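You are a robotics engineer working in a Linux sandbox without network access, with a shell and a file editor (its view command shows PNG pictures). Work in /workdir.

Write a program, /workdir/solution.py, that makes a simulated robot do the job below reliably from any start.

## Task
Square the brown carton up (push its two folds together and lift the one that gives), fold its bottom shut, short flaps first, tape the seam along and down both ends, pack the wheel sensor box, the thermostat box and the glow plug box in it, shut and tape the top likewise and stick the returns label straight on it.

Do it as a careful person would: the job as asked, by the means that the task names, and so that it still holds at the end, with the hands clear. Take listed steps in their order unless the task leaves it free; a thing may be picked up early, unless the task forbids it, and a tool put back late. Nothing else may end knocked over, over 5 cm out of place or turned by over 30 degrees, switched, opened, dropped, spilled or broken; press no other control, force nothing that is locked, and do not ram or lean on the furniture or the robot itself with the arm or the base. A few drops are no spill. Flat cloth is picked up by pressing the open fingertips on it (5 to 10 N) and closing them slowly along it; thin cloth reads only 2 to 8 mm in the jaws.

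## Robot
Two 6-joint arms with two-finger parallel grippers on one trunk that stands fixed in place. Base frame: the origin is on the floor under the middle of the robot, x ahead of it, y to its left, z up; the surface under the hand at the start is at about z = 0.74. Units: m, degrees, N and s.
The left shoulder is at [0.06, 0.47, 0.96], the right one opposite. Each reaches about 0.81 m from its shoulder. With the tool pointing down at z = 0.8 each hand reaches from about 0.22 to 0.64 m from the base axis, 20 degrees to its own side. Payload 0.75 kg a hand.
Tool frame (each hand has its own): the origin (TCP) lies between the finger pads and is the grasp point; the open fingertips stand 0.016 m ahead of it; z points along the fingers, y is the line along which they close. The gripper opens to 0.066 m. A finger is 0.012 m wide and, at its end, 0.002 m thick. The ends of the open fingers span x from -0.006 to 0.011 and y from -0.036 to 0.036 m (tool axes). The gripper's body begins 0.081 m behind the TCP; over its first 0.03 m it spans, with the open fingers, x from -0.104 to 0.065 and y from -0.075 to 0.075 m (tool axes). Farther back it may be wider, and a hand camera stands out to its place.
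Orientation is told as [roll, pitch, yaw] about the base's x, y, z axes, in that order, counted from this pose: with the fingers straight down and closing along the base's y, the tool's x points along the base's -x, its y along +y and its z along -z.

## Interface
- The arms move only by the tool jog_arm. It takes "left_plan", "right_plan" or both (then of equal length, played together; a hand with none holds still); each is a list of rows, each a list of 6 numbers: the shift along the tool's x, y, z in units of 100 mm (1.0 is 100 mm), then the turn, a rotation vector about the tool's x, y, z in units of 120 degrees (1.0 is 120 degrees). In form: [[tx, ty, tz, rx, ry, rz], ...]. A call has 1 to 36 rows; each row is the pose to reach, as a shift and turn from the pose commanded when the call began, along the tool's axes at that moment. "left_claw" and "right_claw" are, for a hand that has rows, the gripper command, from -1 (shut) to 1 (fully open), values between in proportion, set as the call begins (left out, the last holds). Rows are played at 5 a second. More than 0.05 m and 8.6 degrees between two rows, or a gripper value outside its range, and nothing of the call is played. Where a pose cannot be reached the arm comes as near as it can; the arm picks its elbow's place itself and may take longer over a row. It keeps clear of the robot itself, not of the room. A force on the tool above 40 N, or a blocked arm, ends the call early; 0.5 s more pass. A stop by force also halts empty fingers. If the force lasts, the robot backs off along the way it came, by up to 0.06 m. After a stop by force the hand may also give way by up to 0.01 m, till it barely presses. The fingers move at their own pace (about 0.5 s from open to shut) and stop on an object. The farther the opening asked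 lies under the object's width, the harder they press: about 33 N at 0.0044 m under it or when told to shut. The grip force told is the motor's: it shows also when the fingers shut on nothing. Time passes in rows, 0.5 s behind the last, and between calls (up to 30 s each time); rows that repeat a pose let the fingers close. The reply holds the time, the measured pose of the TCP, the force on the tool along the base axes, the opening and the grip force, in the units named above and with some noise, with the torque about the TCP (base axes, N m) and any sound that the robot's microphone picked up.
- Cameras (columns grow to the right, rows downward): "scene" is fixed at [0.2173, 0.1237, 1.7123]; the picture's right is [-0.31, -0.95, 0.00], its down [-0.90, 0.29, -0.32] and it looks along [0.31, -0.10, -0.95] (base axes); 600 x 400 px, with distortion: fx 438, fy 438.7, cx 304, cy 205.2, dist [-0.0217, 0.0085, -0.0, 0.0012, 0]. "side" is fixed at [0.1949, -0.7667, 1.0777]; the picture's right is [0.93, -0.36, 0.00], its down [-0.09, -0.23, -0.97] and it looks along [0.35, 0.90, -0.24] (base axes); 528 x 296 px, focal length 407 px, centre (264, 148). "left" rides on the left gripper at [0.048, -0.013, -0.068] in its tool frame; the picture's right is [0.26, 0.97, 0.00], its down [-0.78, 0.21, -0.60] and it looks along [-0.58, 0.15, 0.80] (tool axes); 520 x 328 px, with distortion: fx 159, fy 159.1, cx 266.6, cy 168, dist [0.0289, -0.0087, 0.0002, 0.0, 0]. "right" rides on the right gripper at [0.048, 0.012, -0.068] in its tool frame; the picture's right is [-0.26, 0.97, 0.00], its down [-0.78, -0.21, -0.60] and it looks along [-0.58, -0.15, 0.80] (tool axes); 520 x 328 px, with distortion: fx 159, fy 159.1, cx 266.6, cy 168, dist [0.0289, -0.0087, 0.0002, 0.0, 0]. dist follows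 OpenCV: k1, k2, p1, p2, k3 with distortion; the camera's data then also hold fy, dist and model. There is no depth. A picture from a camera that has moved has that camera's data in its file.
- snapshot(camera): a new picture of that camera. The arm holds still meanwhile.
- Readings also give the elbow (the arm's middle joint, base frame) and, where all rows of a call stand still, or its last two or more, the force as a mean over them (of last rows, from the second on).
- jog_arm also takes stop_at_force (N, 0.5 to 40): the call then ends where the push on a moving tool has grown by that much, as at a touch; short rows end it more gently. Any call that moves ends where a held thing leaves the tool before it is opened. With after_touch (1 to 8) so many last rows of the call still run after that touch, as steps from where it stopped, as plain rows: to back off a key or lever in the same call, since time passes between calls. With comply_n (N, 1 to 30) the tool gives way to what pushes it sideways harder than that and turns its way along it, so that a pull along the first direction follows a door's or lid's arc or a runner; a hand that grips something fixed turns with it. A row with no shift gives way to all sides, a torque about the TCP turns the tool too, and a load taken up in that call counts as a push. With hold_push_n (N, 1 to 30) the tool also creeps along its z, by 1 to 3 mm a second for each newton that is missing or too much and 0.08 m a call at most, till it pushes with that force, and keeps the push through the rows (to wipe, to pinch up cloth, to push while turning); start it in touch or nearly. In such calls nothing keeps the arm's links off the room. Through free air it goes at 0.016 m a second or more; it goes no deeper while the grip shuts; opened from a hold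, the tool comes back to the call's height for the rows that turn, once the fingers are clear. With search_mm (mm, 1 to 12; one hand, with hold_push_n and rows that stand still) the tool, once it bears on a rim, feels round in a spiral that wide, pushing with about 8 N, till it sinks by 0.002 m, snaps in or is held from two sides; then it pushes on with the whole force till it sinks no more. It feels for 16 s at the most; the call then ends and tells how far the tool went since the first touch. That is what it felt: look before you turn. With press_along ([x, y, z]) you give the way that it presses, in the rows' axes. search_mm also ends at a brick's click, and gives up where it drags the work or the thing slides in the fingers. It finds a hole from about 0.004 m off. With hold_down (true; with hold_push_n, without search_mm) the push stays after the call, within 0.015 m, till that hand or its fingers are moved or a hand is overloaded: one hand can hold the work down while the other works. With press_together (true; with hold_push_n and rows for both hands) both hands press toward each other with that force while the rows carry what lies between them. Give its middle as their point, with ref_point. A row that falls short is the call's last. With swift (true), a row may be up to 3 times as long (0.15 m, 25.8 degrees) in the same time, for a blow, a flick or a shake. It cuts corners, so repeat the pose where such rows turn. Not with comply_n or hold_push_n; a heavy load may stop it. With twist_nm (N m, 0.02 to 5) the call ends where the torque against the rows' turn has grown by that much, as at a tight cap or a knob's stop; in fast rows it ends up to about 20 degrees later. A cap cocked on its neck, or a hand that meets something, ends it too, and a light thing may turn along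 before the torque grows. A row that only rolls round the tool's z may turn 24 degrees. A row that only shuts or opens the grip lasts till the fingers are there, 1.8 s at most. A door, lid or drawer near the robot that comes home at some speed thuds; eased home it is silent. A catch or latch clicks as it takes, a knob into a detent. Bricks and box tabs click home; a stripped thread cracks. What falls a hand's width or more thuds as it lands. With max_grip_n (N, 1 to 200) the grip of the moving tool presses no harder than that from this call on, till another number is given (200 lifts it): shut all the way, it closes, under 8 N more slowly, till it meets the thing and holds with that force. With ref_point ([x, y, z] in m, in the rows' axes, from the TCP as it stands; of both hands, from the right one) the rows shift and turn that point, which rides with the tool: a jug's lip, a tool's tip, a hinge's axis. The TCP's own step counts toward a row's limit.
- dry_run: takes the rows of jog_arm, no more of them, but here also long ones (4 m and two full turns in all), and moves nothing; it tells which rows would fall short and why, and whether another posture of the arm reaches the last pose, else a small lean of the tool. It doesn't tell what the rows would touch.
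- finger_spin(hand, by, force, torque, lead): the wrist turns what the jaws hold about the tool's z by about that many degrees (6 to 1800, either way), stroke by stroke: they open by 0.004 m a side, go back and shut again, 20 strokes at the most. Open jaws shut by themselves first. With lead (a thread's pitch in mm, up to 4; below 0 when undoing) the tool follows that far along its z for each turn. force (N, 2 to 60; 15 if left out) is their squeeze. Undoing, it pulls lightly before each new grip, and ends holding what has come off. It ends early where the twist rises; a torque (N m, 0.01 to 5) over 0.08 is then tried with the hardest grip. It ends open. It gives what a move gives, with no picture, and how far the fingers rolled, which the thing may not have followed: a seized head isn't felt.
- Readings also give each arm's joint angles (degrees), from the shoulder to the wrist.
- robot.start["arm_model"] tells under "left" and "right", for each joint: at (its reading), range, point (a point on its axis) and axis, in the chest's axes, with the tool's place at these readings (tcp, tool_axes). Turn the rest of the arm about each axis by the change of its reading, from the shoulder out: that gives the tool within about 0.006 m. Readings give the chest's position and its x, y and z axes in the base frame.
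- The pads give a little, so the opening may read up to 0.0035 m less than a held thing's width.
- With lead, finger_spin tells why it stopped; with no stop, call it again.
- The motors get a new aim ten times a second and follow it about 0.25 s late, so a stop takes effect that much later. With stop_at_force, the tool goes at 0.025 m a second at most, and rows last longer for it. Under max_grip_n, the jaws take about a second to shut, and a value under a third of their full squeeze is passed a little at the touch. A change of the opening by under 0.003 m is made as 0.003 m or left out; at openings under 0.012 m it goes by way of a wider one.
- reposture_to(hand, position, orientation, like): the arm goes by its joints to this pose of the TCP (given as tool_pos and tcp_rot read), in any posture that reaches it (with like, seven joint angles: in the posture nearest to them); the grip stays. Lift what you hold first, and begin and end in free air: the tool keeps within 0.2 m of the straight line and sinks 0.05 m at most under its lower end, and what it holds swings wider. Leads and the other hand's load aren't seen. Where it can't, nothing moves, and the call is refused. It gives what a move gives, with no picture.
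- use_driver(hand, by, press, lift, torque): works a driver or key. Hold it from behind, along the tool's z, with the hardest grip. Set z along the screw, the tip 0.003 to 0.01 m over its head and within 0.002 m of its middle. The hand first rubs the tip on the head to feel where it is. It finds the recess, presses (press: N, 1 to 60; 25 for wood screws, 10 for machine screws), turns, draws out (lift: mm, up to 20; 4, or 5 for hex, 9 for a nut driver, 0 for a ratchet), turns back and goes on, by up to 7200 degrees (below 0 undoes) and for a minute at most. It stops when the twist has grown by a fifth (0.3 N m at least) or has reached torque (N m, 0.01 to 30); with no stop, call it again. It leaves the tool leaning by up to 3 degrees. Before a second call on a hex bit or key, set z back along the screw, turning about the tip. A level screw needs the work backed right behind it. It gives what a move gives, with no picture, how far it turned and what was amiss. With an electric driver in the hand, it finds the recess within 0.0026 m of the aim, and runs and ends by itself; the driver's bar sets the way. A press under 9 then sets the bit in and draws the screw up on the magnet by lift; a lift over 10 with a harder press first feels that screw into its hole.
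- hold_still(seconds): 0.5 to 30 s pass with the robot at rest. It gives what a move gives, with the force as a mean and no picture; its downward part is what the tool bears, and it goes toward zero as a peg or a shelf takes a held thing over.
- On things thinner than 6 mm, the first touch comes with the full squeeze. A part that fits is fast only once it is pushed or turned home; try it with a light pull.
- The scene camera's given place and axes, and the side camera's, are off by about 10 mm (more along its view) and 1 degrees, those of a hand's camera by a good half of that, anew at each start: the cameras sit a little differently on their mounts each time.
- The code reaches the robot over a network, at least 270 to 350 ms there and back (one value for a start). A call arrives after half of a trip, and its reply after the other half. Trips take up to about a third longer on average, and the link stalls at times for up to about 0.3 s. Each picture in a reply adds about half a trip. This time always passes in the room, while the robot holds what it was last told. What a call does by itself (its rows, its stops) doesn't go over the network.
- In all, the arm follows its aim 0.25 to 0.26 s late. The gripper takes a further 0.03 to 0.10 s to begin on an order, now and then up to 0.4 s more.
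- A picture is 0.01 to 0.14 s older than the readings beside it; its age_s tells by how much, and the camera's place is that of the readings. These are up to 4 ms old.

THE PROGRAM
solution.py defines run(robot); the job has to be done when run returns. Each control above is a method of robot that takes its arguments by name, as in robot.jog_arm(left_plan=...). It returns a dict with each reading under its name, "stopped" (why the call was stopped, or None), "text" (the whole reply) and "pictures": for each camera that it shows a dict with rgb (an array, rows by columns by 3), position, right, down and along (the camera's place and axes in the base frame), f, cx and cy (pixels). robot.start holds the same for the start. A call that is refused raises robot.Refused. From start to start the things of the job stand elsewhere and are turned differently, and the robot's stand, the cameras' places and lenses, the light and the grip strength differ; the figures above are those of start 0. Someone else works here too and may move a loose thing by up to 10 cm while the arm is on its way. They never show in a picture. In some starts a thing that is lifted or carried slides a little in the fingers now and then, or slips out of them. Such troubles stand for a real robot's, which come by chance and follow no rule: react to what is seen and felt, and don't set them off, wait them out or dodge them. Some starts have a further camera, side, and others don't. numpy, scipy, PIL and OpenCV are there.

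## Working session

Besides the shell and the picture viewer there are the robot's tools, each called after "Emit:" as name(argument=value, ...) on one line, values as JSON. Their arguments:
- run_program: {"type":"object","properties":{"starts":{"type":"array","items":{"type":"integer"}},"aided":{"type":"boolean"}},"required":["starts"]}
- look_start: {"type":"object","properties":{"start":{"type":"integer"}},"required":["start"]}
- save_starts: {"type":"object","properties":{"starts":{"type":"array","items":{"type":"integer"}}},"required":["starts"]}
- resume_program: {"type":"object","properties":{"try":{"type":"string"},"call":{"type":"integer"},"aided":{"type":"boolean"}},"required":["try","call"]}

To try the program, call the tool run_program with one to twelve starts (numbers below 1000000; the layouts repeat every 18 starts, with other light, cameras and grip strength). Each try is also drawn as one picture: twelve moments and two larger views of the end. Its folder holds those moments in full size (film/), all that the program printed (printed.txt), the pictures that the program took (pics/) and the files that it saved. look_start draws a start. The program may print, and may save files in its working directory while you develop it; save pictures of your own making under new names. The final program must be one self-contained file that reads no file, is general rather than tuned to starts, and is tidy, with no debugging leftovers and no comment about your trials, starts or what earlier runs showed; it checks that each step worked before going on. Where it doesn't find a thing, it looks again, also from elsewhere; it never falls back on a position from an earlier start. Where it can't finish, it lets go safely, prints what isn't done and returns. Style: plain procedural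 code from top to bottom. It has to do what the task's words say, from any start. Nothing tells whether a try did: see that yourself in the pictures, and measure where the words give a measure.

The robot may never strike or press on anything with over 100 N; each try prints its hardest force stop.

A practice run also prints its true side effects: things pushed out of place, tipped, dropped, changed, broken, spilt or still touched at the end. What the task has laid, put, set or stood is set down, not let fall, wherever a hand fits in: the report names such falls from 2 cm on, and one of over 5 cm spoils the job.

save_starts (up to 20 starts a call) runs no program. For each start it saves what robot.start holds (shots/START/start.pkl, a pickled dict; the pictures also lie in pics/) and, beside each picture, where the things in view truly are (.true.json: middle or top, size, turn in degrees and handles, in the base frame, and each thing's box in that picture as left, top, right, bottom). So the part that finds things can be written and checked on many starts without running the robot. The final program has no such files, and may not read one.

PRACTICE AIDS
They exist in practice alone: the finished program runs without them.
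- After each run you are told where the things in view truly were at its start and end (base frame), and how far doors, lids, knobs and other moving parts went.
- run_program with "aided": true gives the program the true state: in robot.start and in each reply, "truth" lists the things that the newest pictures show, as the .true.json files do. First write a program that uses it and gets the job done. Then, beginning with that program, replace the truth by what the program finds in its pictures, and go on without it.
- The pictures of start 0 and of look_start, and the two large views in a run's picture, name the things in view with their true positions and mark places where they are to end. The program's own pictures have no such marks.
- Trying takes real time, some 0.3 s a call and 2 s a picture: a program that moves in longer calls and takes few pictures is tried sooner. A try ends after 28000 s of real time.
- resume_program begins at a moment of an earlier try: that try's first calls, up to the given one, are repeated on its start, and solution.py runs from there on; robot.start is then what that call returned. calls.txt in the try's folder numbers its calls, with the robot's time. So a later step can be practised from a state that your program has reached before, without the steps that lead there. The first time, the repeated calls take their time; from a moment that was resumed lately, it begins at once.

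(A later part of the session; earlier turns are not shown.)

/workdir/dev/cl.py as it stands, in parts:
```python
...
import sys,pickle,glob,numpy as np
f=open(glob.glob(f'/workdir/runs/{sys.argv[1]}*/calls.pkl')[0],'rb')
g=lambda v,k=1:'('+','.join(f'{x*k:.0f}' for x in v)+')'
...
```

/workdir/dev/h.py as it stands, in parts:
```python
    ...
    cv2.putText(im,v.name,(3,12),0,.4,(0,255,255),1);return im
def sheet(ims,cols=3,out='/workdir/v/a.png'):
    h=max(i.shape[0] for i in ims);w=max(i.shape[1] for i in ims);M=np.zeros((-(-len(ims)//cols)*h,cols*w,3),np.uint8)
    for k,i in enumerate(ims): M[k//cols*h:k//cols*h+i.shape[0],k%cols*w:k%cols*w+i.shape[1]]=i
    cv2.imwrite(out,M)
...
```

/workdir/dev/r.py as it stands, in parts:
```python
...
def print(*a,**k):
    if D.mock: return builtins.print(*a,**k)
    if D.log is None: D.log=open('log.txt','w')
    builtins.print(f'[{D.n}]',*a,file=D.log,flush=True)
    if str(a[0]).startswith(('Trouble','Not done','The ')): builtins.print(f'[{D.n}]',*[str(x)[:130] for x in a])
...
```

```bash
cd /workdir && cat src/6_seal.py; grep -n "" runs/119_start303/calls.txt | sed -n 408,450p | cut -c1-200
```

```text
# ---------------------------------------------------------------- folding and taping

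GUN_GRIP = vec(0.182, 0.033, 0.007), spin(Z, 180)
# How far the roller runs down each end wall: on the top, not onto the bottom's strip, where the tape would tear.
TAIL = 0.047


def at_carton(spot, axes, x=0.0):
    """The tool pose with the fingertips at a spot, all in the carton's level axes."""
    return compose(level_frame(things["carton"].state), tip_at(spot, axes, x))


def fingertips(hand):
    """Where a hand's fingertips are, in the carton's level axes."""
    position, axes = compose(inverse(level_frame(things["carton"].state)), actual(hand))
    return position + axes @ vec(0.006, 0, 0.016)


def beside_flap(hinge, angle, radius, gap):
    """A spot outside a flap that is folded in by an angle."""
    out = unit(hinge * [1, 1, 0])
    return hinge + (Z * cos(angle) - out * sin(angle)) * radius + (out * cos(angle) + Z * sin(angle)) * gap


def fold_short_flaps():
    """Fold both short flaps far in and hold them there, so that they spring back only to level."""
    def push(hand, angle, gap=0.002):
        spot = beside_flap(vec(0, END * SIDE[hand], SHORT_HINGE), angle, np.interp(angle, (90, 135), (0.06, 0.04)), gap)
        axes = pointing(-90 if hand == "left" else 60, np.interp(angle, (0, 90, 150), (55, 60, 75)))
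        return at_carton(spot + X * 0.015 * (hand == "right"), axes, np.interp(angle, (30, 60), (-0.006, 0.006)))

    def plan():
        return {hand: [push(hand, 0, 0.03)] + [push(hand, angle) for angle in range(0, 161, 5)] for hand in SIDE}

    seek("carton")
    to_work()
    move(approach("carton", plan, 0, BOXES))
    call("hold_still", seconds=12)
    move({hand: [push(hand, angle) for angle in range(150, 49, -10)] + [push(hand, 40, 0.06)] for hand in SIDE}, free=True)
    state, flaps = things["carton"].state, upper_flaps()[:2]
    state[flaps] = 93
    scan_flaps(look("carton", SIDE), flaps)
    if state[flaps].min() < 84:
        raise Trouble("a short flap springs up again")


def fold_long_flaps():
    """Fold both long flaps shut, the nearer one ahead, so that the open left hand ends up holding down both."""
    def push(hand, angle, gap=0.0):
        gap += np.interp(angle, (0, 90), (0.002, -0.003))
        if hand == "left":
            spot = beside_flap(vec(FLANK, 0, LONG_HINGE), angle, 0.063, gap) + vec(-0.024, 0.07, 0)
            return at_carton(spot - X * np.interp(angle, (40, 80), (0, slide)), pointing(-90, 50), 0.006)
        spot = beside_flap(vec(-FLANK, 0, LONG_HINGE), np.interp(angle, (0, 20, 55), (0, 20, 90)),
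                           np.interp(angle, (30, 55), (0.063, 0.04)), gap + 0.004)
        return at_carton(spot + Y * 0.07, pointing(0, 45))

    def plan():
        return {hand: [shifted(push(hand, 0, 0.02), Z * 0.05), push(hand, 0, 0.02)]
                + [push(hand, angle) for angle in range(0, 91, 5)] for hand in SIDE}

    state = things["carton"].state
    # An empty carton slides a little before its unbroken creases give.
    slide = 0.012 if state[PITCH] == 180 and state[upper_flaps()[2:]].max() < 20 else 0
    set_jaws(["left"], 0.048)
    set_jaws(["right"], 0)
    move(approach("carton", plan, None))
    state[upper_flaps()] = 90
    move({"left": push("left", 90, -0.007)}, step=0.004)
    move({"right": [push("right", 90, 0.02), push("right", 20, 0.05)]}, step=0.01, free=True)
    look("carton", SIDE)
    across, _, height = fingertips("left")
    if abs(across) > 0.02 or height > LID + 0.009:
        raise Trouble("the long flaps do not lie shut under the left hand")


def raising_path(gun, lean=0):
    """Postures that grip the lying gun and tip it up on its roller, the wrist bending in the arm's own plane."""
    start, axes = compose(gun, GUN_GRIP)
    across = unit(np.cross(Z, start - shoulder("right")))
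    foot = (vec(0, 0, 0.029) - GUN_GRIP[0]) @ GUN_GRIP[1]
    way = []
    for angle in np.linspace(lean, 74, 13):
        turned = spin(across, -angle) @ axes @ spin(Z, min(35, 0.65 * angle))
        position = gun[0] + Z * (0.011 * sin(angle) - 0.029) - turned @ foot
        way.append((position - across * (across @ (position - start)), turned))
    way += [shifted(way[-1], Z * height) for height in (0.01, 0.02, 0.04, 0.06, 0.08, 0.1)]
    return postures_along("right", way, posture_near("right", way[0], vec(0, 30, 70, 0, 80, 0)))


def gun_way(gun, lean=0):
    """The way down to the lying gun's handle, with the hand leaning toward the robot."""
    position, axes = compose(gun, GUN_GRIP)
    axes = spin(gun[1][:, 0], -lean) @ axes
    return [(position - axes[:, 2] * 0.05, axes), (position, axes)]


def take_gun():
    def plan():
        return {"right": roomiest("right", [gun_way(place("gun"), lean) for lean in range(0, 41, 8)], 0.05, ["gun"])}

    way = approach("gun", plan, 0.05)["right"]
    move({"right": way}, step=0.008)
    path = raising_path(place("gun"), norm(turn_between(way[1][1], gun_way(place("gun"))[1][1])))
    grip(["right"], 200, 0.017, 0.034)
    hold("right", "gun", 3)
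    set_pose(things["gun"].state, inverse(GUN_GRIP))
    swing("right", path[:13])
    arm["right"].weight = 5
    swing("right", path[13:])
    settle("right")


def put_gun_back():
    """Lay the gun where it lay, or as near to there as the upright hand reaches."""
    homes = [shifted(things["gun"].home, -X * nearer) for nearer in np.arange(0, 0.15, 0.005)]
    home = max(homes, key=lambda home: room("right", gun_way(home), 0.05) > 0)
    path = raising_path(home)
    travel("right", path[-1])
    swing("right", path[:11:-1])
    arm["right"].weight = 3
    swing("right", path[11::-1])
    unhold("gun")
    set_pose(things["gun"].state, home)
    things["gun"].home = None
    set_jaws(["right"], 0.045)
    move({"right": meant("right", Z * 0.06)}, free=True)
    look("gun", ["right"])


def find_gun():
    """Find the gun anew. If it has slipped from the hand near its place, drag it back there by its hub."""
    def stroke():
        here, there = (position + axes @ vec(0.1025, 0.06, -0.026) for position, axes in (place("gun"), home))
        return here, there - here, wrap(heading(home[1][:, 0]) - state[YAW])

    state, home = things["gun"].state, things["gun"].home
    seek("gun", [np.r_[state[:YAW], state[YAW] + turn] for turn in range(0, 360, 60 if home else 360)])
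    for _ in range(4 if home else 0):
        _, shift, turn = stroke()
        if norm(shift) < 0.02 and abs(turn) < 22:
            things["gun"].home = None
        elif norm(shift) < 0.15:
            drag("gun", "right", 0.05, stroke)
            look("gun", ["right"])


def roller_pose(y, z, facing, pitch, gap=0.0, force=0.0, pry=0.0):
    """The tool pose that has the gun's roller at a gap from, or pressing on, a spot along the seam or under it.

    facing is the way that the carton faces there, pitch that of the handle, both about the axis across the seam.
    To press on an end wall, the hand twists further by pry, as the handle first levers the jaws apart.
    """
    normal, handle = vec(0, sin(facing), cos(facing)), vec(0, cos(pitch), sin(pitch))
    roller = vec(0, y, LID + z) + normal * (ROLLER + gap)
    position, axes = compose((roller, np.c_[handle, np.cross(X, handle), X]), inverse(pose_of(things["gun"].state)))
    give = normal * force * vec(0, 0.0014, 0.001)
    twist = np.cross(roller - position, normal * force) * 5 + X * pry * normal[1]
    return compose(level_frame(things["carton"].state), (position - give, spin(-twist) @ axes))


def guide_roller(*stops, **options):
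    move({"right": [roller_pose(*stop) for stop in stops]}, step=0.006, turn=2.5, **options)


def start_tape():
    """Press the tape's end on the right wall, harder if need be, till it unwinds. Give the twist that this took."""
    first = np.interp(link.now["right_finger_force"], (22, 33, 43), (17, 8, 4))
    for pry in first + vec(0, 4, 8):
        look_in_hand("gun", ("scene", "left"))
        guide_roller((-WALL, -0.02, -90, 95, 0.02), (-WALL, -TAIL - 0.004, -90, 95, 0.015), (-WALL, -TAIL, -90, 95, 0.009), free=True)
        link.heard = ""
        guide_roller(*[(-WALL, z, -90, 95, 0, 5, pry) for z in (-TAIL, 0.03 - TAIL)])
        if "rip" in link.heard:
            return pry
        guide_roller((-WALL, 0.03 - TAIL, -90, 95, 0.02), free=True)
    raise Trouble("the tape does not take hold")


def end_tape(first):
    """Roll the tape down the left wall, harder if need be, and tip the gun till its blade cuts it."""
    low = -TAIL - 0.006 * (things["carton"].state[PITCH] == 180)
    for high, pitch, pry in zip((-0.019, -0.026, -0.033), (30, 27, 24), first + vec(0, 4, 8)):
        guide_roller((WALL, high, 90, pitch, 0.005), free=True)
        link.heard = ""
        with suppress(Bump):
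            guide_roller((WALL, high, 90, pitch, -0.005), *[(WALL, z, 90, pitch, 0, 6, pry) for z in (high, low)])
            guide_roller((WALL, low, 90, 36, 0, 5, pry))
        if "rip" in link.heard:
            break
        guide_roller((WALL, low, 90, 38, 0.005), (WALL, high, 90, 38, 0.005))
    for pitch in (43, 50, 57, 64, 71):
        if not link.heard.endswith("snap"):
            with suppress(Bump):
                guide_roller((WALL, low, 90, pitch, 0, 5, pry))
    guide_roller((WALL, low, 90, 60, 0.024), (WALL, 0.04, 90, 63, 0.024), (-0.02, 0.05, 90, 75), free=True)


def draw_tape():
    """Roll tape up the right end, along the seam and down the left end, and cut it there."""
    def steadying_pose(height):
        return at_carton(vec(0.07, 0.06, LID + height), pointing(-152, 48), 0.006)

    begin_way("right", [roller_pose(-WALL, 0.03, -90, 95, 0.03), roller_pose(-WALL, -TAIL, -90, 95, 0.015)])
    look("carton", ["left"])
    pry = start_tape()
    guide_roller((-WALL, 0, -90, 95, 0, 5, pry), (-WALL, 0.004, -80, 92, 0.003), free=True)
    look_in_hand("gun", ("scene", "left"))
    guide_roller((-WALL, 0.003, -75, 92, 0.003), (-WALL, 0, -40, 88, 0.005), (0.012 - WALL, 0, 0, 85, 0.004),
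                 (0.014 - WALL, 0, 0, 85, 0, 15), (-0.03, 0, 0, 80, 0, 15))
    move({"left": meant("left", Z * 0.03)}, free=True)
    move({"left": steadying_pose(0.02)}, jaws=0)
    move({"left": steadying_pose(-0.012)}, step=0.005)
    guide_roller((WALL, 0, 0, 78, 0, 15))
    guide_roller((WALL, 0, 45, 75), (WALL, 0, 60, 70, 0.004), free=True)
    look_in_hand("gun", ["scene"])
    guide_roller((WALL, 0, 80, 60, 0.004), (WALL, -0.012, 90, 30, 0.004))
    end_tape(0.9 * pry)
    move({"left": meant("left", Z * 0.04)}, free=True)


def tape_share(views, start, end, facing):
    """The share of a line on the carton, given in its level axes, that is redder than the card to its sides."""
    middle, axes = level_frame(things["carton"].state)
    spots = np.linspace(start, end, 20)[:, None] + np.outer([-0.014, -0.01, 0.01, 0.014, -0.039, -0.035, 0.035, 0.039], X)
    points, taped = middle + spots @ axes.T, np.zeros(len(spots), bool)
    for view in views:
        lab = sample(view.lab, project(view, points))
        redness, uncovered = lab[..., 1] / (lab[..., 0] + 16), lab[..., 2] > 6
        card = redness[:, 4:][uncovered[:, 4:]]
        if card.size > 10 and (eye(view)[0] - points[0, 0]) @ axes @ facing > 0.02:
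            taped |= (redness * uncovered)[:, :4].mean(axis=1) > np.median(card) + 0.15
    return taped.mean()


def seam_share(views):
    return tape_share(views, (0, 0.01 - WALL, LID), (0, WALL - 0.01, LID), Z)


def well_taped():
    """Look whether tape lies all along the seam and down both ends."""
    for hand, side in SIDE.items():
        ways = [[at_carton(vec(0, 0.155 * side, 0.05), pointing(-90 * side - turn, dip))]
                for turn, dip in product((0, 15, -15), (80, 65, 95))]
        begin_way(hand, roomiest(hand, ways, 0.066, ()), 0.066, ())
    views = look("carton", SIDE)
    ends = [tape_share(views, (0, s * WALL, LID - 0.008), (0, s * WALL, LID - 0.035), s * Y) for s in (1, -1)]
    return min(seam_share(views), *ends) >= 0.9


def seal():
    """Shut the long flaps of the carton's upper end and tape them."""
    state, flaps = things["carton"].state, upper_flaps()[2:]
    if job.failures:
        clear_away()
        find_gun()
        guesses = np.tile(state, (3, 1))
        guesses[:, flaps] = [0], [52], [90]
        seek("carton", list(guesses))
        views = [snapshot("scene")]
        if seam_share(views) > 0.3:
            state[flaps] = 90
            if not things["gun"].home and well_taped():
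                return
        else:
            state[flaps] = 40
            scan_flaps(views, flaps)
        to_work()
    fold_long_flaps()
    take_gun()
    draw_tape()
    put_gun_back()
    if not well_taped():
        raise Trouble("the tape does not lie all along the seam and down both ends")
408:408 1122.5 s jog_arm
409:409 1125.4 s hold_still
410:410 1127.7 s jog_arm
411:411 1130.0 s jog_arm
412:412 1134.3 s jog_arm
413:413 1139.4 s jog_arm
414:414 1139.9 s snapshot
415:415 1143.0 s jog_arm
416:416 1145.9 s hold_still
417:417 1146.4 s snapshot
418:418 1148.2 s snapshot
419:419 1151.8 s jog_arm
420:420 1153.9 s jog_arm
421:421 1154.2 s snapshot
422:422 1159.0 s jog_arm
423:423 1159.4 s snapshot
424:424 1163.7 s jog_arm
425:425 1165.4 s jog_arm
426:426 1167.5 s jog_arm
427:427 1168.0 s snapshot
428:428 1172.7 s jog_arm
429:429 1173.3 s snapshot
430:430 1178.2 s jog_arm
431:431 1181.0 s hold_still
432:432 1181.4 s snapshot
433:433 1183.4 s snapshot
434:434 1187.3 s jog_arm
435:435 1187.7 s snapshot
436:436 1192.6 s jog_arm
437:437 1193.0 s snapshot
438:438 1197.4 s jog_arm
439:439 1199.5 s jog_arm
440:440 1199.9 s snapshot
441:441 1204.7 s jog_arm
442:442 1205.0 s snapshot
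443:443 1210.0 s jog_arm
444:444 1212.9 s hold_still
445:445 1213.2 s snapshot
446:446 1215.4 s snapshot
447:447 1219.6 s jog_arm
448:448 1220.0 s snapshot
449:449 1225.2 s jog_arm
450:450 1225.5 s snapshot
```

```bash
cd /workdir && sed -n 385,416p runs/119_start303/calls.txt | tr '\n' ';'; ls runs/119_start303/pics | grep png | tail -62 | head -36 | tr '\n' ' '; cat runs/119_start303/printed.txt | head -3; ls runs/119_start303/film
```

```text
385 1071.4 s snapshot;386 1075.6 s jog_arm;387 1077.3 s jog_arm;388 1079.4 s jog_arm;389 1083.7 s jog_arm;390 1085.1 s reposture_to;391 1087.5 s jog_arm;392 1087.8 s snapshot;393 1088.4 s snapshot;394 1089.1 s snapshot;395 1096.5 s jog_arm;396 1097.8 s jog_arm;397 1101.2 s jog_arm;398 1101.6 s snapshot;399 1102.1 s snapshot;400 1102.7 s snapshot;401 1106.0 s jog_arm;402 1110.1 s jog_arm;403 1111.6 s reposture_to;404 1116.0 s jog_arm;405 1116.5 s snapshot;406 1117.2 s snapshot;407 1121.2 s jog_arm;408 1122.5 s jog_arm;409 1125.4 s hold_still;410 1127.7 s jog_arm;411 1130.0 s jog_arm;412 1134.3 s jog_arm;413 1139.4 s jog_arm;414 1139.9 s snapshot;415 1143.0 s jog_arm;416 1145.9 s hold_still;357_left.png 358_scene.png 359_scene.png 361_scene.png 362_left.png 371_scene.png 372_left.png 381_scene.png 382_left.png 385_scene.png 386_left.png 391_scene.png 392_left.png 393_left.png 400_scene.png 401_left.png 402_scene.png 408_scene.png 409_left.png 410_right.png 414_scene.png 415_left.png 416_right.png 423_scene.png 424_left.png 425_right.png 429_scene.png 430_left.png 431_right.png 436_scene.png 437_right.png 445_scene.png 448_scene.png 449_scene.png 452_right.png 454_right.png Trouble while shutting and taping the top: stopped in row 1 (right hand): the force on the tool passed its limit at 40 N (the readings are from after the stop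); the commanded pose is now the measured one.
Trouble while shutting and taping the top: stopped in row 1 (right hand): the force on the tool passed its limit at 43 N (the readings are from after the stop); the commanded pose is now the measured one.
Trouble while shutting and taping the top: the gun is not found.
00_0s.png
01_180s.png
02_365s.png
03_601s.png
04_764s.png
05_847s.png
06_963s.png
07_1021s.png
08_1140s.png
09_1215s.png
10_1249s.png
11_1313s.png
```

```bash
cd /workdir && cat > dev/pm.py <<'E'
"""pm.py RUN_startN a b : montage of the pictures taken between calls a and b of a self-contained run -> v/a.png"""
import sys,glob,os,cv2,numpy as np
d=glob.glob(f'/workdir/runs/{sys.argv[1]}*')[0];a,b=int(sys.argv[2]),int(sys.argv[3]);w=int(sys.argv[4]) if len(sys.argv)>4 else 400
calls=[l.split() for l in open(d+'/calls.txt')]
snaps=[c for c in calls if c[3]=='snapshot']
pics=[f for f in sorted(glob.glob(d+'/pics/*.png')) if not os.path.basename(f).startswith('000')]
print(len(snaps),len(pics))
ims=[]
for c,f in zip(snaps,pics):
    if a<=int(c[0])<=b and (len(sys.argv)<6 or any(x in f for x in sys.argv[5:])):
        im=cv2.resize(cv2.imread(f),(w,w*2//3),interpolation=cv2.INTER_AREA);cv2.putText(im,f'{c[0]} {c[1]} {os.path.basename(f)[:-4]}',(3,14),0,.5,(0,255,255),1);ims.append(im)
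n=1600//w
while len(ims)%n: ims.append(ims[0]*0)
cv2.imwrite('/workdir/v/a.png',np.vstack([np.hstack(ims[i:i+n]) for i in range(0,len(ims),n)]))
E
python3 dev/pm.py 119_start303 398 424
```

```text
181 181
```

View /workdir/v/a.png

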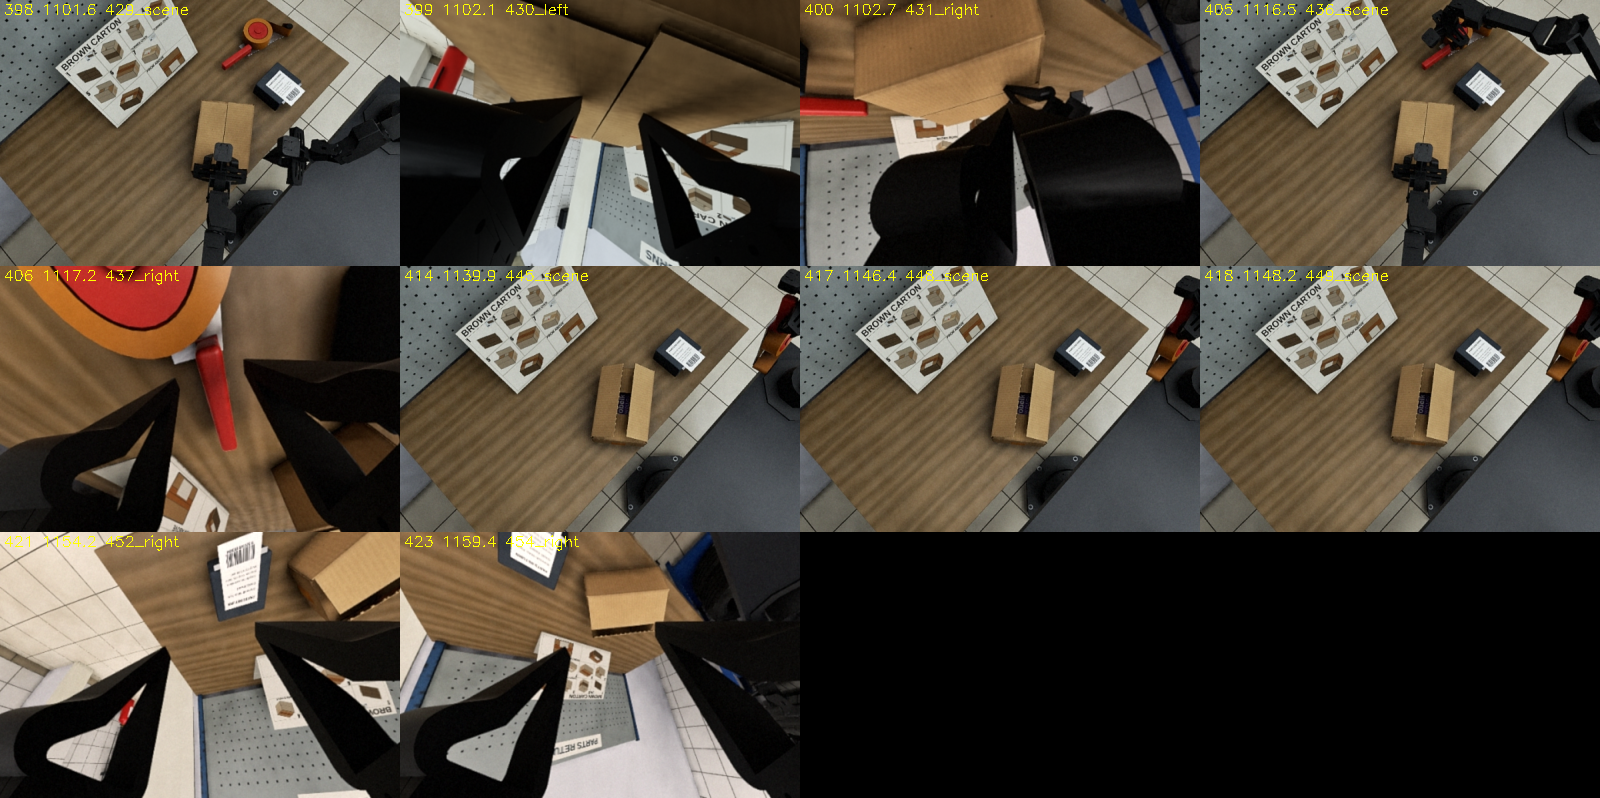

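```bash
cd /workdir && tail -75 runs/119_start308/calls.txt | awk '{printf "%s %s %s; ",$1,$2,$4}'; python3 dev/pm.py 119_start308 345 392 400
```

```text
345 898.5 jog_arm; 346 898.9 snapshot; 347 899.4 snapshot; 348 904.0 jog_arm; 349 910.8 jog_arm; 350 914.9 jog_arm; 351 923.0 jog_arm; 352 928.2 jog_arm; 353 931.5 jog_arm; 354 933.3 jog_arm; 355 940.2 jog_arm; 356 940.5 snapshot; 357 941.0 snapshot; 358 945.6 jog_arm; 359 953.6 jog_arm; 360 953.9 snapshot; 361 954.4 snapshot; 362 961.0 jog_arm; 363 961.4 snapshot; 364 961.9 snapshot; 365 964.7 jog_arm; 366 967.9 jog_arm; 367 968.3 snapshot; 368 968.7 snapshot; 369 975.0 jog_arm; 370 978.6 jog_arm; 371 980.5 jog_arm; 372 986.5 jog_arm; 373 986.8 snapshot; 374 987.4 snapshot; 375 989.4 snapshot; 376 994.9 jog_arm; 377 996.7 jog_arm; 378 998.3 jog_arm; 379 1003.0 jog_arm; 380 1004.6 jog_arm; 381 1011.5 jog_arm; 382 1011.8 snapshot; 383 1012.3 snapshot; 384 1015.5 snapshot; 385 1018.8 jog_arm; 386 1027.1 jog_arm; 387 1028.8 jog_arm; 388 1033.5 jog_arm; 389 1033.8 snapshot; 390 1034.3 snapshot; 391 1034.9 snapshot; 392 1044.6 jog_arm; 393 1057.4 hold_still; 394 1061.3 jog_arm; 395 1061.6 snapshot; 396 1062.1 snapshot; 397 1062.6 snapshot; 398 1067.6 hold_still; 399 1067.9 snapshot; 400 1071.2 jog_arm; 401 1076.2 jog_arm; 402 1079.0 hold_still; 403 1079.4 snapshot; 404 1081.8 jog_arm; 405 1084.6 hold_still; 406 1084.9 snapshot; 407 1087.4 jog_arm; 408 1090.2 hold_still; 409 1090.5 snapshot; 410 1092.9 jog_arm; 411 1095.8 hold_still; 412 1096.2 snapshot; 413 1098.6 jog_arm; 414 1101.5 hold_still; 415 1101.8 snapshot; 416 1104.3 jog_arm; 417 1107.2 hold_still; 418 1111.8 jog_arm; 419 1116.5 jog_arm; 152 152
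```

View /workdir/v/a.png

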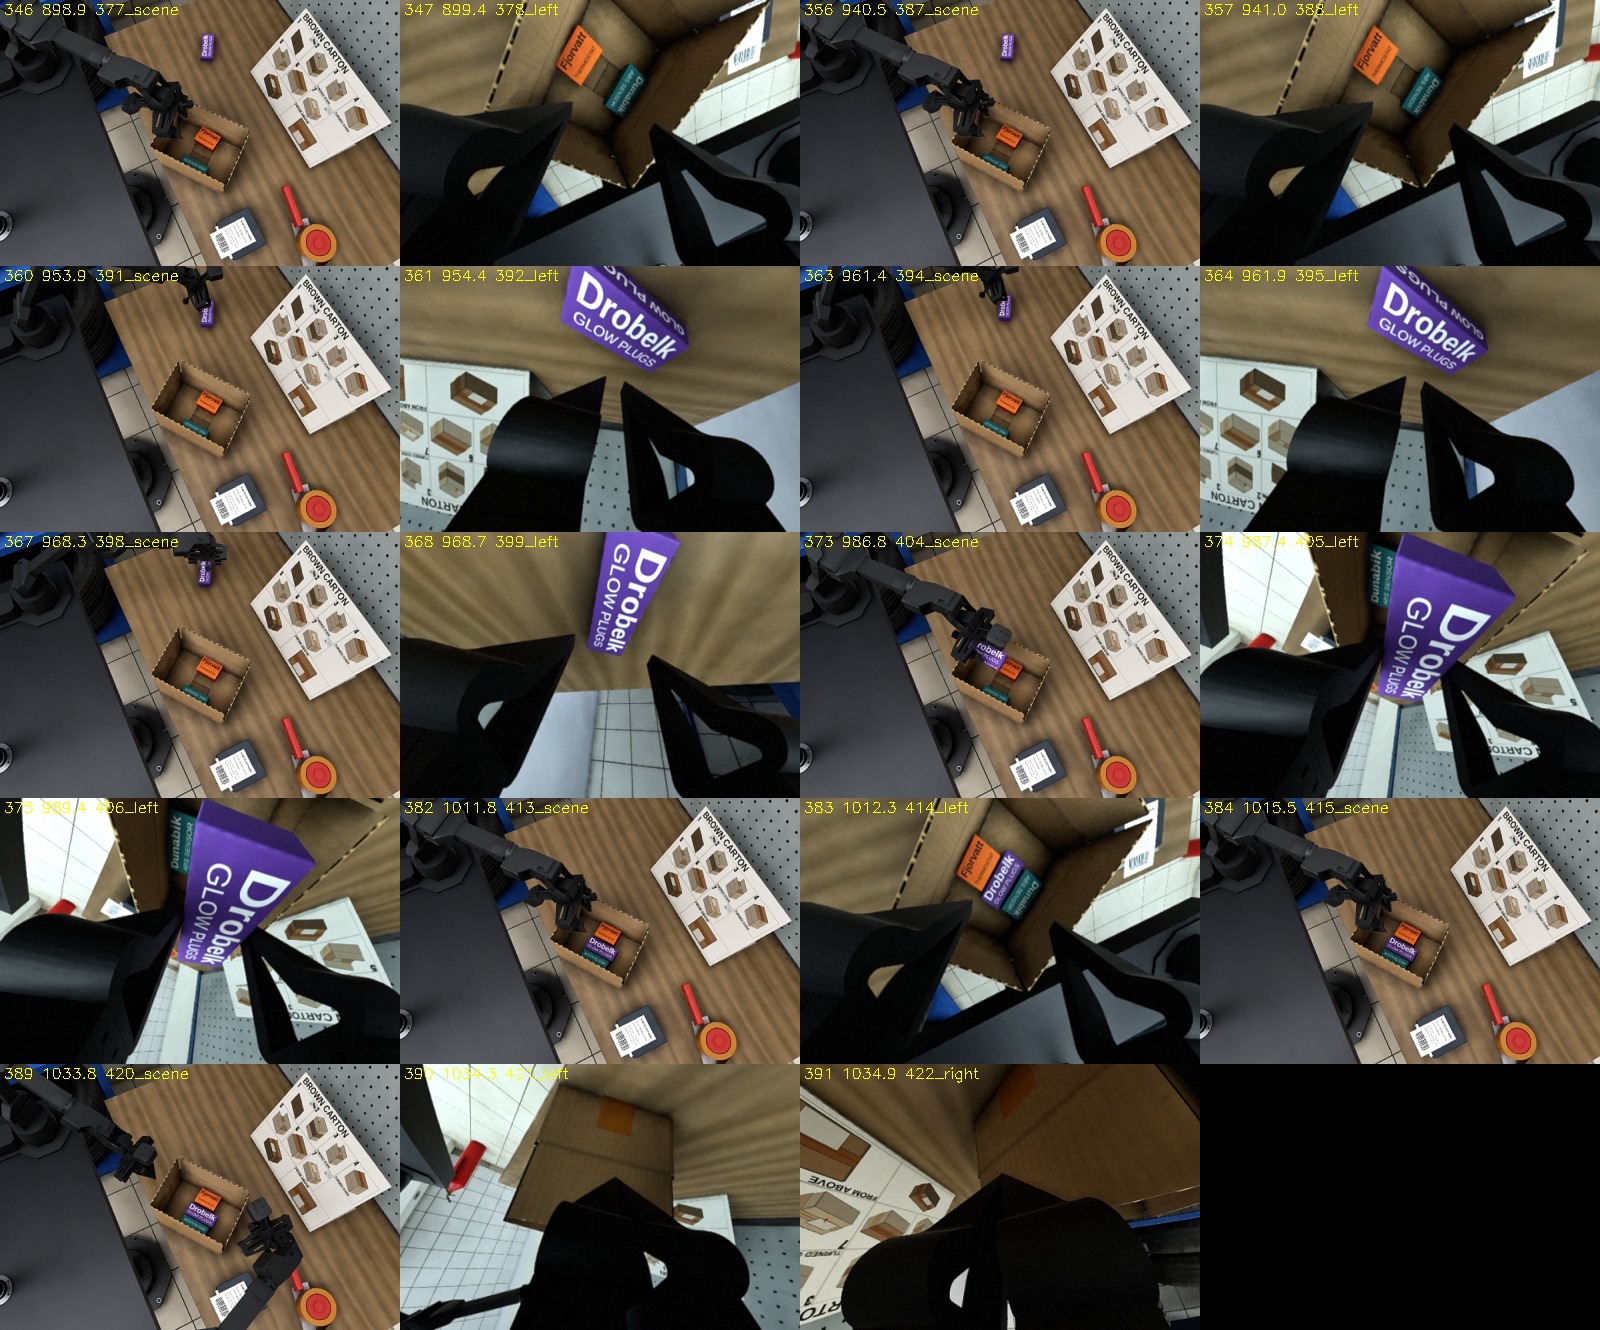

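```bash
cd /workdir && cat src/7_pack.py
```

```text
# ---------------------------------------------------------------- packing

FLOOR = BENCH + 2 * BOARD
# The boxes lie side by side along the seam: at the near wall, at the far wall, and the last between them.
SLOTS = dict(zip(BOXES, (-1, 1, 0)))


def box_opening(name):
    return min(BOXES[name][1][1] + 0.016, 0.066)


def picking_way(name):
    """The best way to come down on a box, and the room that it has."""
    state, height = things[name].state, BOXES[name][1][2] / 2 + (-0.004 if SLOTS[name] else 0.003)
    poses = [(state[:3] + Z * height, pointing(state[YAW] + turn, 70)) for turn in (0, 180)]
    ways = [[shifted(pose, Z * 0.055), pose] for pose in poses]
    return max([(way, room("left", way, box_opening(name), [name])) for way in ways], key=lambda pair: pair[1])


def clearances(name, shift):
    """The gaps between a box and the things around it, from the start of a shift to its end."""
    own = blocks(name)[0]
    spots = own.middle + (np.array(list(product(np.linspace(-1, 1, 7), (-1, 0, 1), (-1, 1)))) * own.half) @ own.axes.T
    return np.min([distance(spots + np.linspace(0 * X, shift, 9)[:, None], block) for block in blocks_around(name)], axis=(0, 2))


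def freeing_stroke(name):
    """The shortest drag that brings a box to where the hand has reach and room to take it."""
    state, middle = things[name].state, place(name)[0]
    for far, turn in product((0.03, 0.06, 0.09, 0.13, 0.18), range(0, 360, 30)):
        shift = spin(Z, state[YAW] + turn) @ X * far
        clear = clearances(name, shift)
        state[:3] = middle + shift
        good = clear.min() > min(clear[0] - 0.001, 0.005) and state[0] > min(middle[0], 0.37) and picking_way(name)[1] > 0.008
        state[:3] = middle
        if good:
            return middle + Z * (middle[2] - BENCH) - unit(shift) * 0.006, shift, 0
    raise Trouble(f"there is no way to get at the {name}")


def box_states(name):
    """How a box may rest: flat, or after trouble, as it may have slipped from the hand, also on a side or an end."""
    state = things[name].state
    turns = ((0, 0), (90, 0), (0, 90)) if job.failures else ((0, 0),)
    return [on_bench(name, [*state[:2], 0, *turn, state[YAW]]) for turn in turns]


def lies_flat(name):
    return not things[name].state[3:YAW].any()


def tip_flat(name):
    """Pinch a box that stands on a side or an end, slide it to where there is room, and lean it over till it lies down."""
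    def plan():
        (middle, axes), found = place(name), []
        for far, out, turn in product((0, 0.05, -0.05, 0.1, -0.1), (axes[:, 2], -axes[:, 2]), (90, -90)):
            along, edge = np.cross(Z, out), vec(*middle[:2], BENCH) + out * thickness / 2
            pinch = Z * (2 * (middle[2] - BENCH) - 0.006) - out * thickness / 2, pointing(heading(out) + turn, 75)
            arc = [compose((edge + along * far, spin(along, angle)), pinch) for angle in range(0, 51, 10)]
            way = [shifted(pinch, edge + Z * 0.05), shifted(pinch, edge), *arc, shifted(arc[-1], (out + Z) * 0.03)]
            clear = clearances(name, along * far + out * 0.05)[-1]
            found.append((min(2.5 * clear, room("left", way, thickness + 0.016, [name])), way))
        return {"left": max(found, key=lambda pair: pair[0])[1]}

    thickness = BOXES[name][1][2]
    begin_way("left", plan()["left"][:1], thickness + 0.016, [name])
    look(name, ["left"], box_states(name))
    if lies_flat(name):
        return
    way = approach(name, plan, thickness + 0.016)["left"]
    move({"left": way[:2]}, step=0.005)
    grip(["left"], 10, thickness - 0.006, thickness + 0.004)
    try:
        move({"left": way[2:-1]}, step=0.008)
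    finally:
        things[name].state[:2] = meant("left")[0][:2]
        move({"left": meant("left", way[-1][0] - way[-2][0])}, step=0.005, jaws=thickness + 0.016, free=True)


def take_box(name):
    """Take a box off the bench, after tipping it flat or dragging it free if need be."""
    for _ in range(7):
        way, space = picking_way(name)
        if not lies_flat(name):
            tip_flat(name)
        elif space < 0.001:
            drag(name, "left", 0.015, partial(freeing_stroke, name))
        else:
            begin_way("left", way, box_opening(name), [name])
        look(name, ["left"], box_states(name))
        way, space = picking_way(name)
        if lies_flat(name) and space > -0.001 and alike(way[0], meant("left")):
            move({"left": way}, step=0.005, jaws=box_opening(name), stop_at_force=22 + 3 * job.failures)
            grip(["left"], 14, BOXES[name][1][1] - 0.006, BOXES[name][1][1] + 0.004)
            hold("left", name, 1)
            things[name].state[1] = 0
            move({"left": shifted(way[0], Z * 0.02)}, free=True)
            return
    raise Trouble(f"the {name} cannot be taken")


def entering_way(hand, pose):
    """The way into the open carton, down to a pose."""
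    home = unit((shoulder(hand) - pose[0]) * [1, 1, 0])
    return [shifted(pose, Z * (BENCH + height - pose[0][2]) + home * back) for height, back in ((0.25, 0.05), (0.16, 0.01))] + [pose]


def in_carton(name):
    """The corners of a box, in the carton's level axes."""
    position, axes = compose(inverse(level_frame(things["carton"].state)), place(name))
    return position + (list(product((-0.5, 0.5), repeat=3)) * BOXES[name][1]) @ axes.T


def middle_gap():
    """From where to where, across the carton, the first two boxes leave room for the third."""
    near, far, _ = BOXES
    return vec(in_carton(near)[:, 0].max(), in_carton(far)[:, 0].min())


def look_inside(names):
    """Look straight down into the carton and find some boxes on its floor."""
    rest("right")
    ways = [[at_carton(vec(0, 0.05, 0.17), pointing(-90, 70, roll))] for roll in (160, -160, 145, -145)]
    begin_way("left", roomiest("left", ways, 0.066, ()), 0.066, ())
    views = look("carton", ["left"])[1:]
    middle, axes = level_frame(things["carton"].state)
    for name in names:
        x, y, _ = middle + axes[:, 0] * SLOTS[name] * 0.05
        guess = vec(x, y, FLOOR + BOXES[name][1][2] / 2, 0, 0, heading(axes[:, 1]))
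        if not locate(views, name, [guess], (0.05, 0.05, 30), 0.33):
            raise Trouble(f"the {name} is not seen in the carton")


def work_inside(hand, spots, dips, roll, lean):
    """Take the shut fingertips through some spots in the carton, leaning so that the hand stays in its middle."""
    def way_at(dip):
        poses = [at_carton(vec(x, y, z), spin(Y, np.clip(-550 * x, -lean, lean)) @ pointing(-90, dip + 200 * y, roll), 0.006)
                 for x, y, z in spots]
        return entering_way(hand, poses[0]) + poses[1:-1] + entering_way(hand, poses[-1])[::-1]

    rest("right" if hand == "left" else "left")
    way = roomiest(hand, map(way_at, dips), 0, ("carton", *BOXES))
    begin_way(hand, way, 0, ("carton", *BOXES))
    move({hand: way[:3]}, step=0.015, free=True)
    move({hand: way[2:-2]}, step=0.006, turn=4)
    move({hand: way[-2:]}, free=True)
    look_inside(job.placed)


def spread_boxes(width):
    """Push the two packed boxes to the long walls, each near both its ends."""
    look_inside(job.placed)
    for beyond in (0.001, 0.004, 0.008):
        if np.diff(middle_gap()) > width + 0.009:
            return
        spots = [(middle_gap().mean(), 0)]
        for name, along in zip(np.repeat(job.placed, 2), (-0.024, 0.016, 0.012, -0.02)):
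            x, y = SLOTS[name] * (WIDE / 2 - BOXES[name][1][1] + beyond), in_carton(name)[:, 1].mean() + along
            spots += [(x / 3, y), (x, y), (x / 3, y)]
        work_inside("left", [(x, y, -0.028) for x, y in spots + [(0, 0)]], (68, 64, 60), roll=0, lean=20)
    if np.diff(middle_gap()) < width + 0.004:
        raise Trouble("there is no room for the last box")


def centre_boxes():
    """Draw the boxes by their ends to the middle of the seam, clear of where the short flaps swing."""
    def overhang(name):
        corners = in_carton(name)
        swept = np.sqrt(FLAP**2 - (SHORT_HINGE - corners[:, 2].max())**2)
        return abs(corners[:, 1]).max() + swept - END - 0.002 * job.failures

    if job.failures:
        seek("carton")
        to_work()
        look_inside(BOXES)
    for beyond, name in product((0.001, 0.002, 0.004), BOXES):
        if overhang(name) > -0.003:
            x, y, z = in_carton(name).mean(axis=0).clip(-0.039, 0.039)
            end = np.sign(y) * (BOXES[name][1][0] / 2 + 0.016 - beyond)
            start = end + y + np.sign(y) * 0.007
            down = [(0, np.sign(y) * 0.045, 0.012), (x, start, 0.012), (x, start, z + 0.004)]
            work_inside("right", [*down, (x, end, z + 0.004), *down[::-1]], vec(92, 95, 98) + 4 * np.sign(y),
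                        roll=180 * (y < 0), lean=14)
    if max(map(overhang, BOXES)) > 0:
        raise Trouble("a box lies in the way of the short flaps")


def put_in(name):
    """Set the held box down in its slot. Near a wall it is tilted, and the hand dodges round the flap's edge."""
    state, size, side = things[name].state, BOXES[name][1], SLOTS[name]

    def plan():
        middle, axes = level_frame(things["carton"].state)
        spot = middle * [1, 1, 0] + axes @ vec(across + sin(17 * side) * (size[2] / 2 - 0.004), 0.006 if side < 0 else 0.001, 0)
        spot[2] = FLOOR + lift + (size[2] * cos(17 * side) + size[1] * abs(sin(17 * side))) / 2
        poses = [compose((spot, axes @ spin(Y, -17 * side) @ spin(Z, turn)), inverse(pose_of(state))) for turn in (90, -90)]
        *above, pose = entering_way("left", min(poses, key=lambda pose: pose[1][:, 2] @ axes[:, 1]))
        dodge = [shifted(pose, axes @ vec(-side * x, 0, z)) for x, z in ((0, 0.09), (0.014, 0.068), (0.014, 0.042))]
        return {"left": [*above, *dodge, pose]}

    across, lift, play = (0.028 * side, 0.002, 0.01) if side else (middle_gap().mean(), 0.01, 0.006)
    approach("carton", plan, None, BOXES)
    look_in_hand(name)
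    way = plan()["left"]
    move({"left": way[:-1]}, step=0.009, free=not side)
    move({"left": way[-1]}, step=0.009)
    if actual("left")[0][2] > way[-1][0][2] + 0.013:
        move({"left": way[1::-1]}, step=0.012, free=True)
        raise Trouble(f"the {name} does not get down to the carton's floor")
    unhold(name)
    set_jaws(["left"], size[1] + play)
    move({"left": way[1::-1]}, step=0.012, free=True)


def pack(name):
    if things[name].holder:
        put_back(name)
    seek("carton")
    to_work()
    rest("right")
    seek(name, box_states(name))
    if (abs(in_carton(name).mean(axis=0)[:2]) > (FLANK, END)).any():
        if not SLOTS[name]:
            spread_boxes(BOXES[name][1][1])
        take_box(name)
        put_in(name)
    look_inside([*job.placed, name])
    job.placed.append(name)


# ---------------------------------------------------------------- the label

def take_label():
    """Pinch the label where it sticks out of the feeder, and draw it off."""
    def plan():
        ways = []
        for azimuth in (90, 100, 70, 50):
            out = max(-0.03 * cos(azimuth), 0.016 * cos(azimuth)) + 0.002 * job.failures
            pose = vec(-0.049 - out, -0.032, 0), pointing(azimuth, 12, 90)
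            shifts = [vec(-0.004, -0.04, 0.004), vec(0, -0.012, 0), 0 * X, vec(-0.004, 0, 0.004), vec(0, 0, 0.04), vec(0.04, 0, 0.11)]
            ways.append([compose(place("label"), shifted(pose, shift)) for shift in shifts])
        return {"right": roomiest("right", ways, 0.03, ("label", "feeder"))}

    way = approach("label", plan, 0.03, ["feeder"])["right"]
    move({"right": way[:2]}, step=0.008, free=True)
    move({"right": way[2]}, step=0.005)
    grip(["right"], 200, -1, 0.004)
    hold("right", "label", 0)
    move({"right": way[3:]}, step=0.008, free=True)


def lay_label():
    """Lay the label on the nearer top flap, along the seam, and pin it there while the right fingers slide off it."""
    def lay(height, aside=0.0):
        pose = vec(-0.042 - aside, -min(height, 0.04)**2 / 0.22, LID + height), spin(Z, -89.3)
        return compose(compose(level_frame(things["carton"].state), pose), pinch)

    def plan():
        spots = [(0.07, 0.03, 0.06), (-0.04, -0.035, 0.03), (-0.04, -0.035, -0.012), (-0.04, -0.035, 0.012),
                 (-0.04, 0, 0.015), (-0.04, 0, -0.012), (-0.04, 0, 0.03)]
        ways = [[at_carton(Z * LID + spot, pointing(azimuth, 52), 0.006) for spot in spots] for azimuth in range(-135, -100, 10)]
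        return {"right": [lay(0.1), lay(0.011)], "left": roomiest("left", ways, 0)}

    pinch = inverse(pose_of(things["label"].state))
    set_jaws(["left"], 0)
    pinning = approach("carton", plan, None)["left"]
    move({"right": lay(0.06)}, free=True)
    move({"right": [lay(height) for height in (0.04, 0.03, 0.02, 0.011)]}, step=0.004)
    unhold("label")
    job.placed.append("label")
    move({"left": pinning[:-1]}, step=0.008)
    move({"right": lay(0.015)}, jaws=0.013, pause=3)
    move({"right": [lay(0.015, 0.04), lay(0.05, 0.08)]}, step=0.004, free=True)
    move({"left": pinning[-1]}, step=0.008, free=True)
    rest("right")


def label_on_lid():
    middle, axes = level_frame(things["carton"].state)
    return vec(*middle + axes @ vec(-0.042, 0, LID), 0, 0, heading(-axes[:, 1]))


def stick_label():
    """Bring the label to the carton and press it on all over."""
    def plan():
        spots = [(-0.05, 0.05), *product(np.linspace(-0.05, 0.05, 7), (0.012, -0.01, 0.012)), (0.05, 0.07)]
        return {"left": [at_carton(vec(-0.042, y, LID + height), pointing(-90, 55), 0.006) for y, height in spots]}

    label = things["label"]
    if not label.holder:
        clear_away()
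        seek("carton")
        seek("label", label.home and [vec(*label.home[0], 0, 0, heading(label.home[1][:, 0])), label_on_lid()])
        if label.state[2] < label_on_lid()[2] - 0.01:
            take_label()
    if label.holder:
        lay_label()
    label.state[:] = label_on_lid()
    move(approach("carton", plan, 0.03, ["label"]), step=0.008, free=True)
    set_jaws(["left"], 0.066)
    look("carton", ["left"])
    look("label", ["left"], [label_on_lid()])
    if abs(wrap(label.state[YAW] - label_on_lid()[YAW], 180)) > 5:
        print("The label is stuck on, but askew.")
```

```bash
cd /workdir && python3 dev/pm.py 119_start308 383 403 530
```

```text
152 152
```

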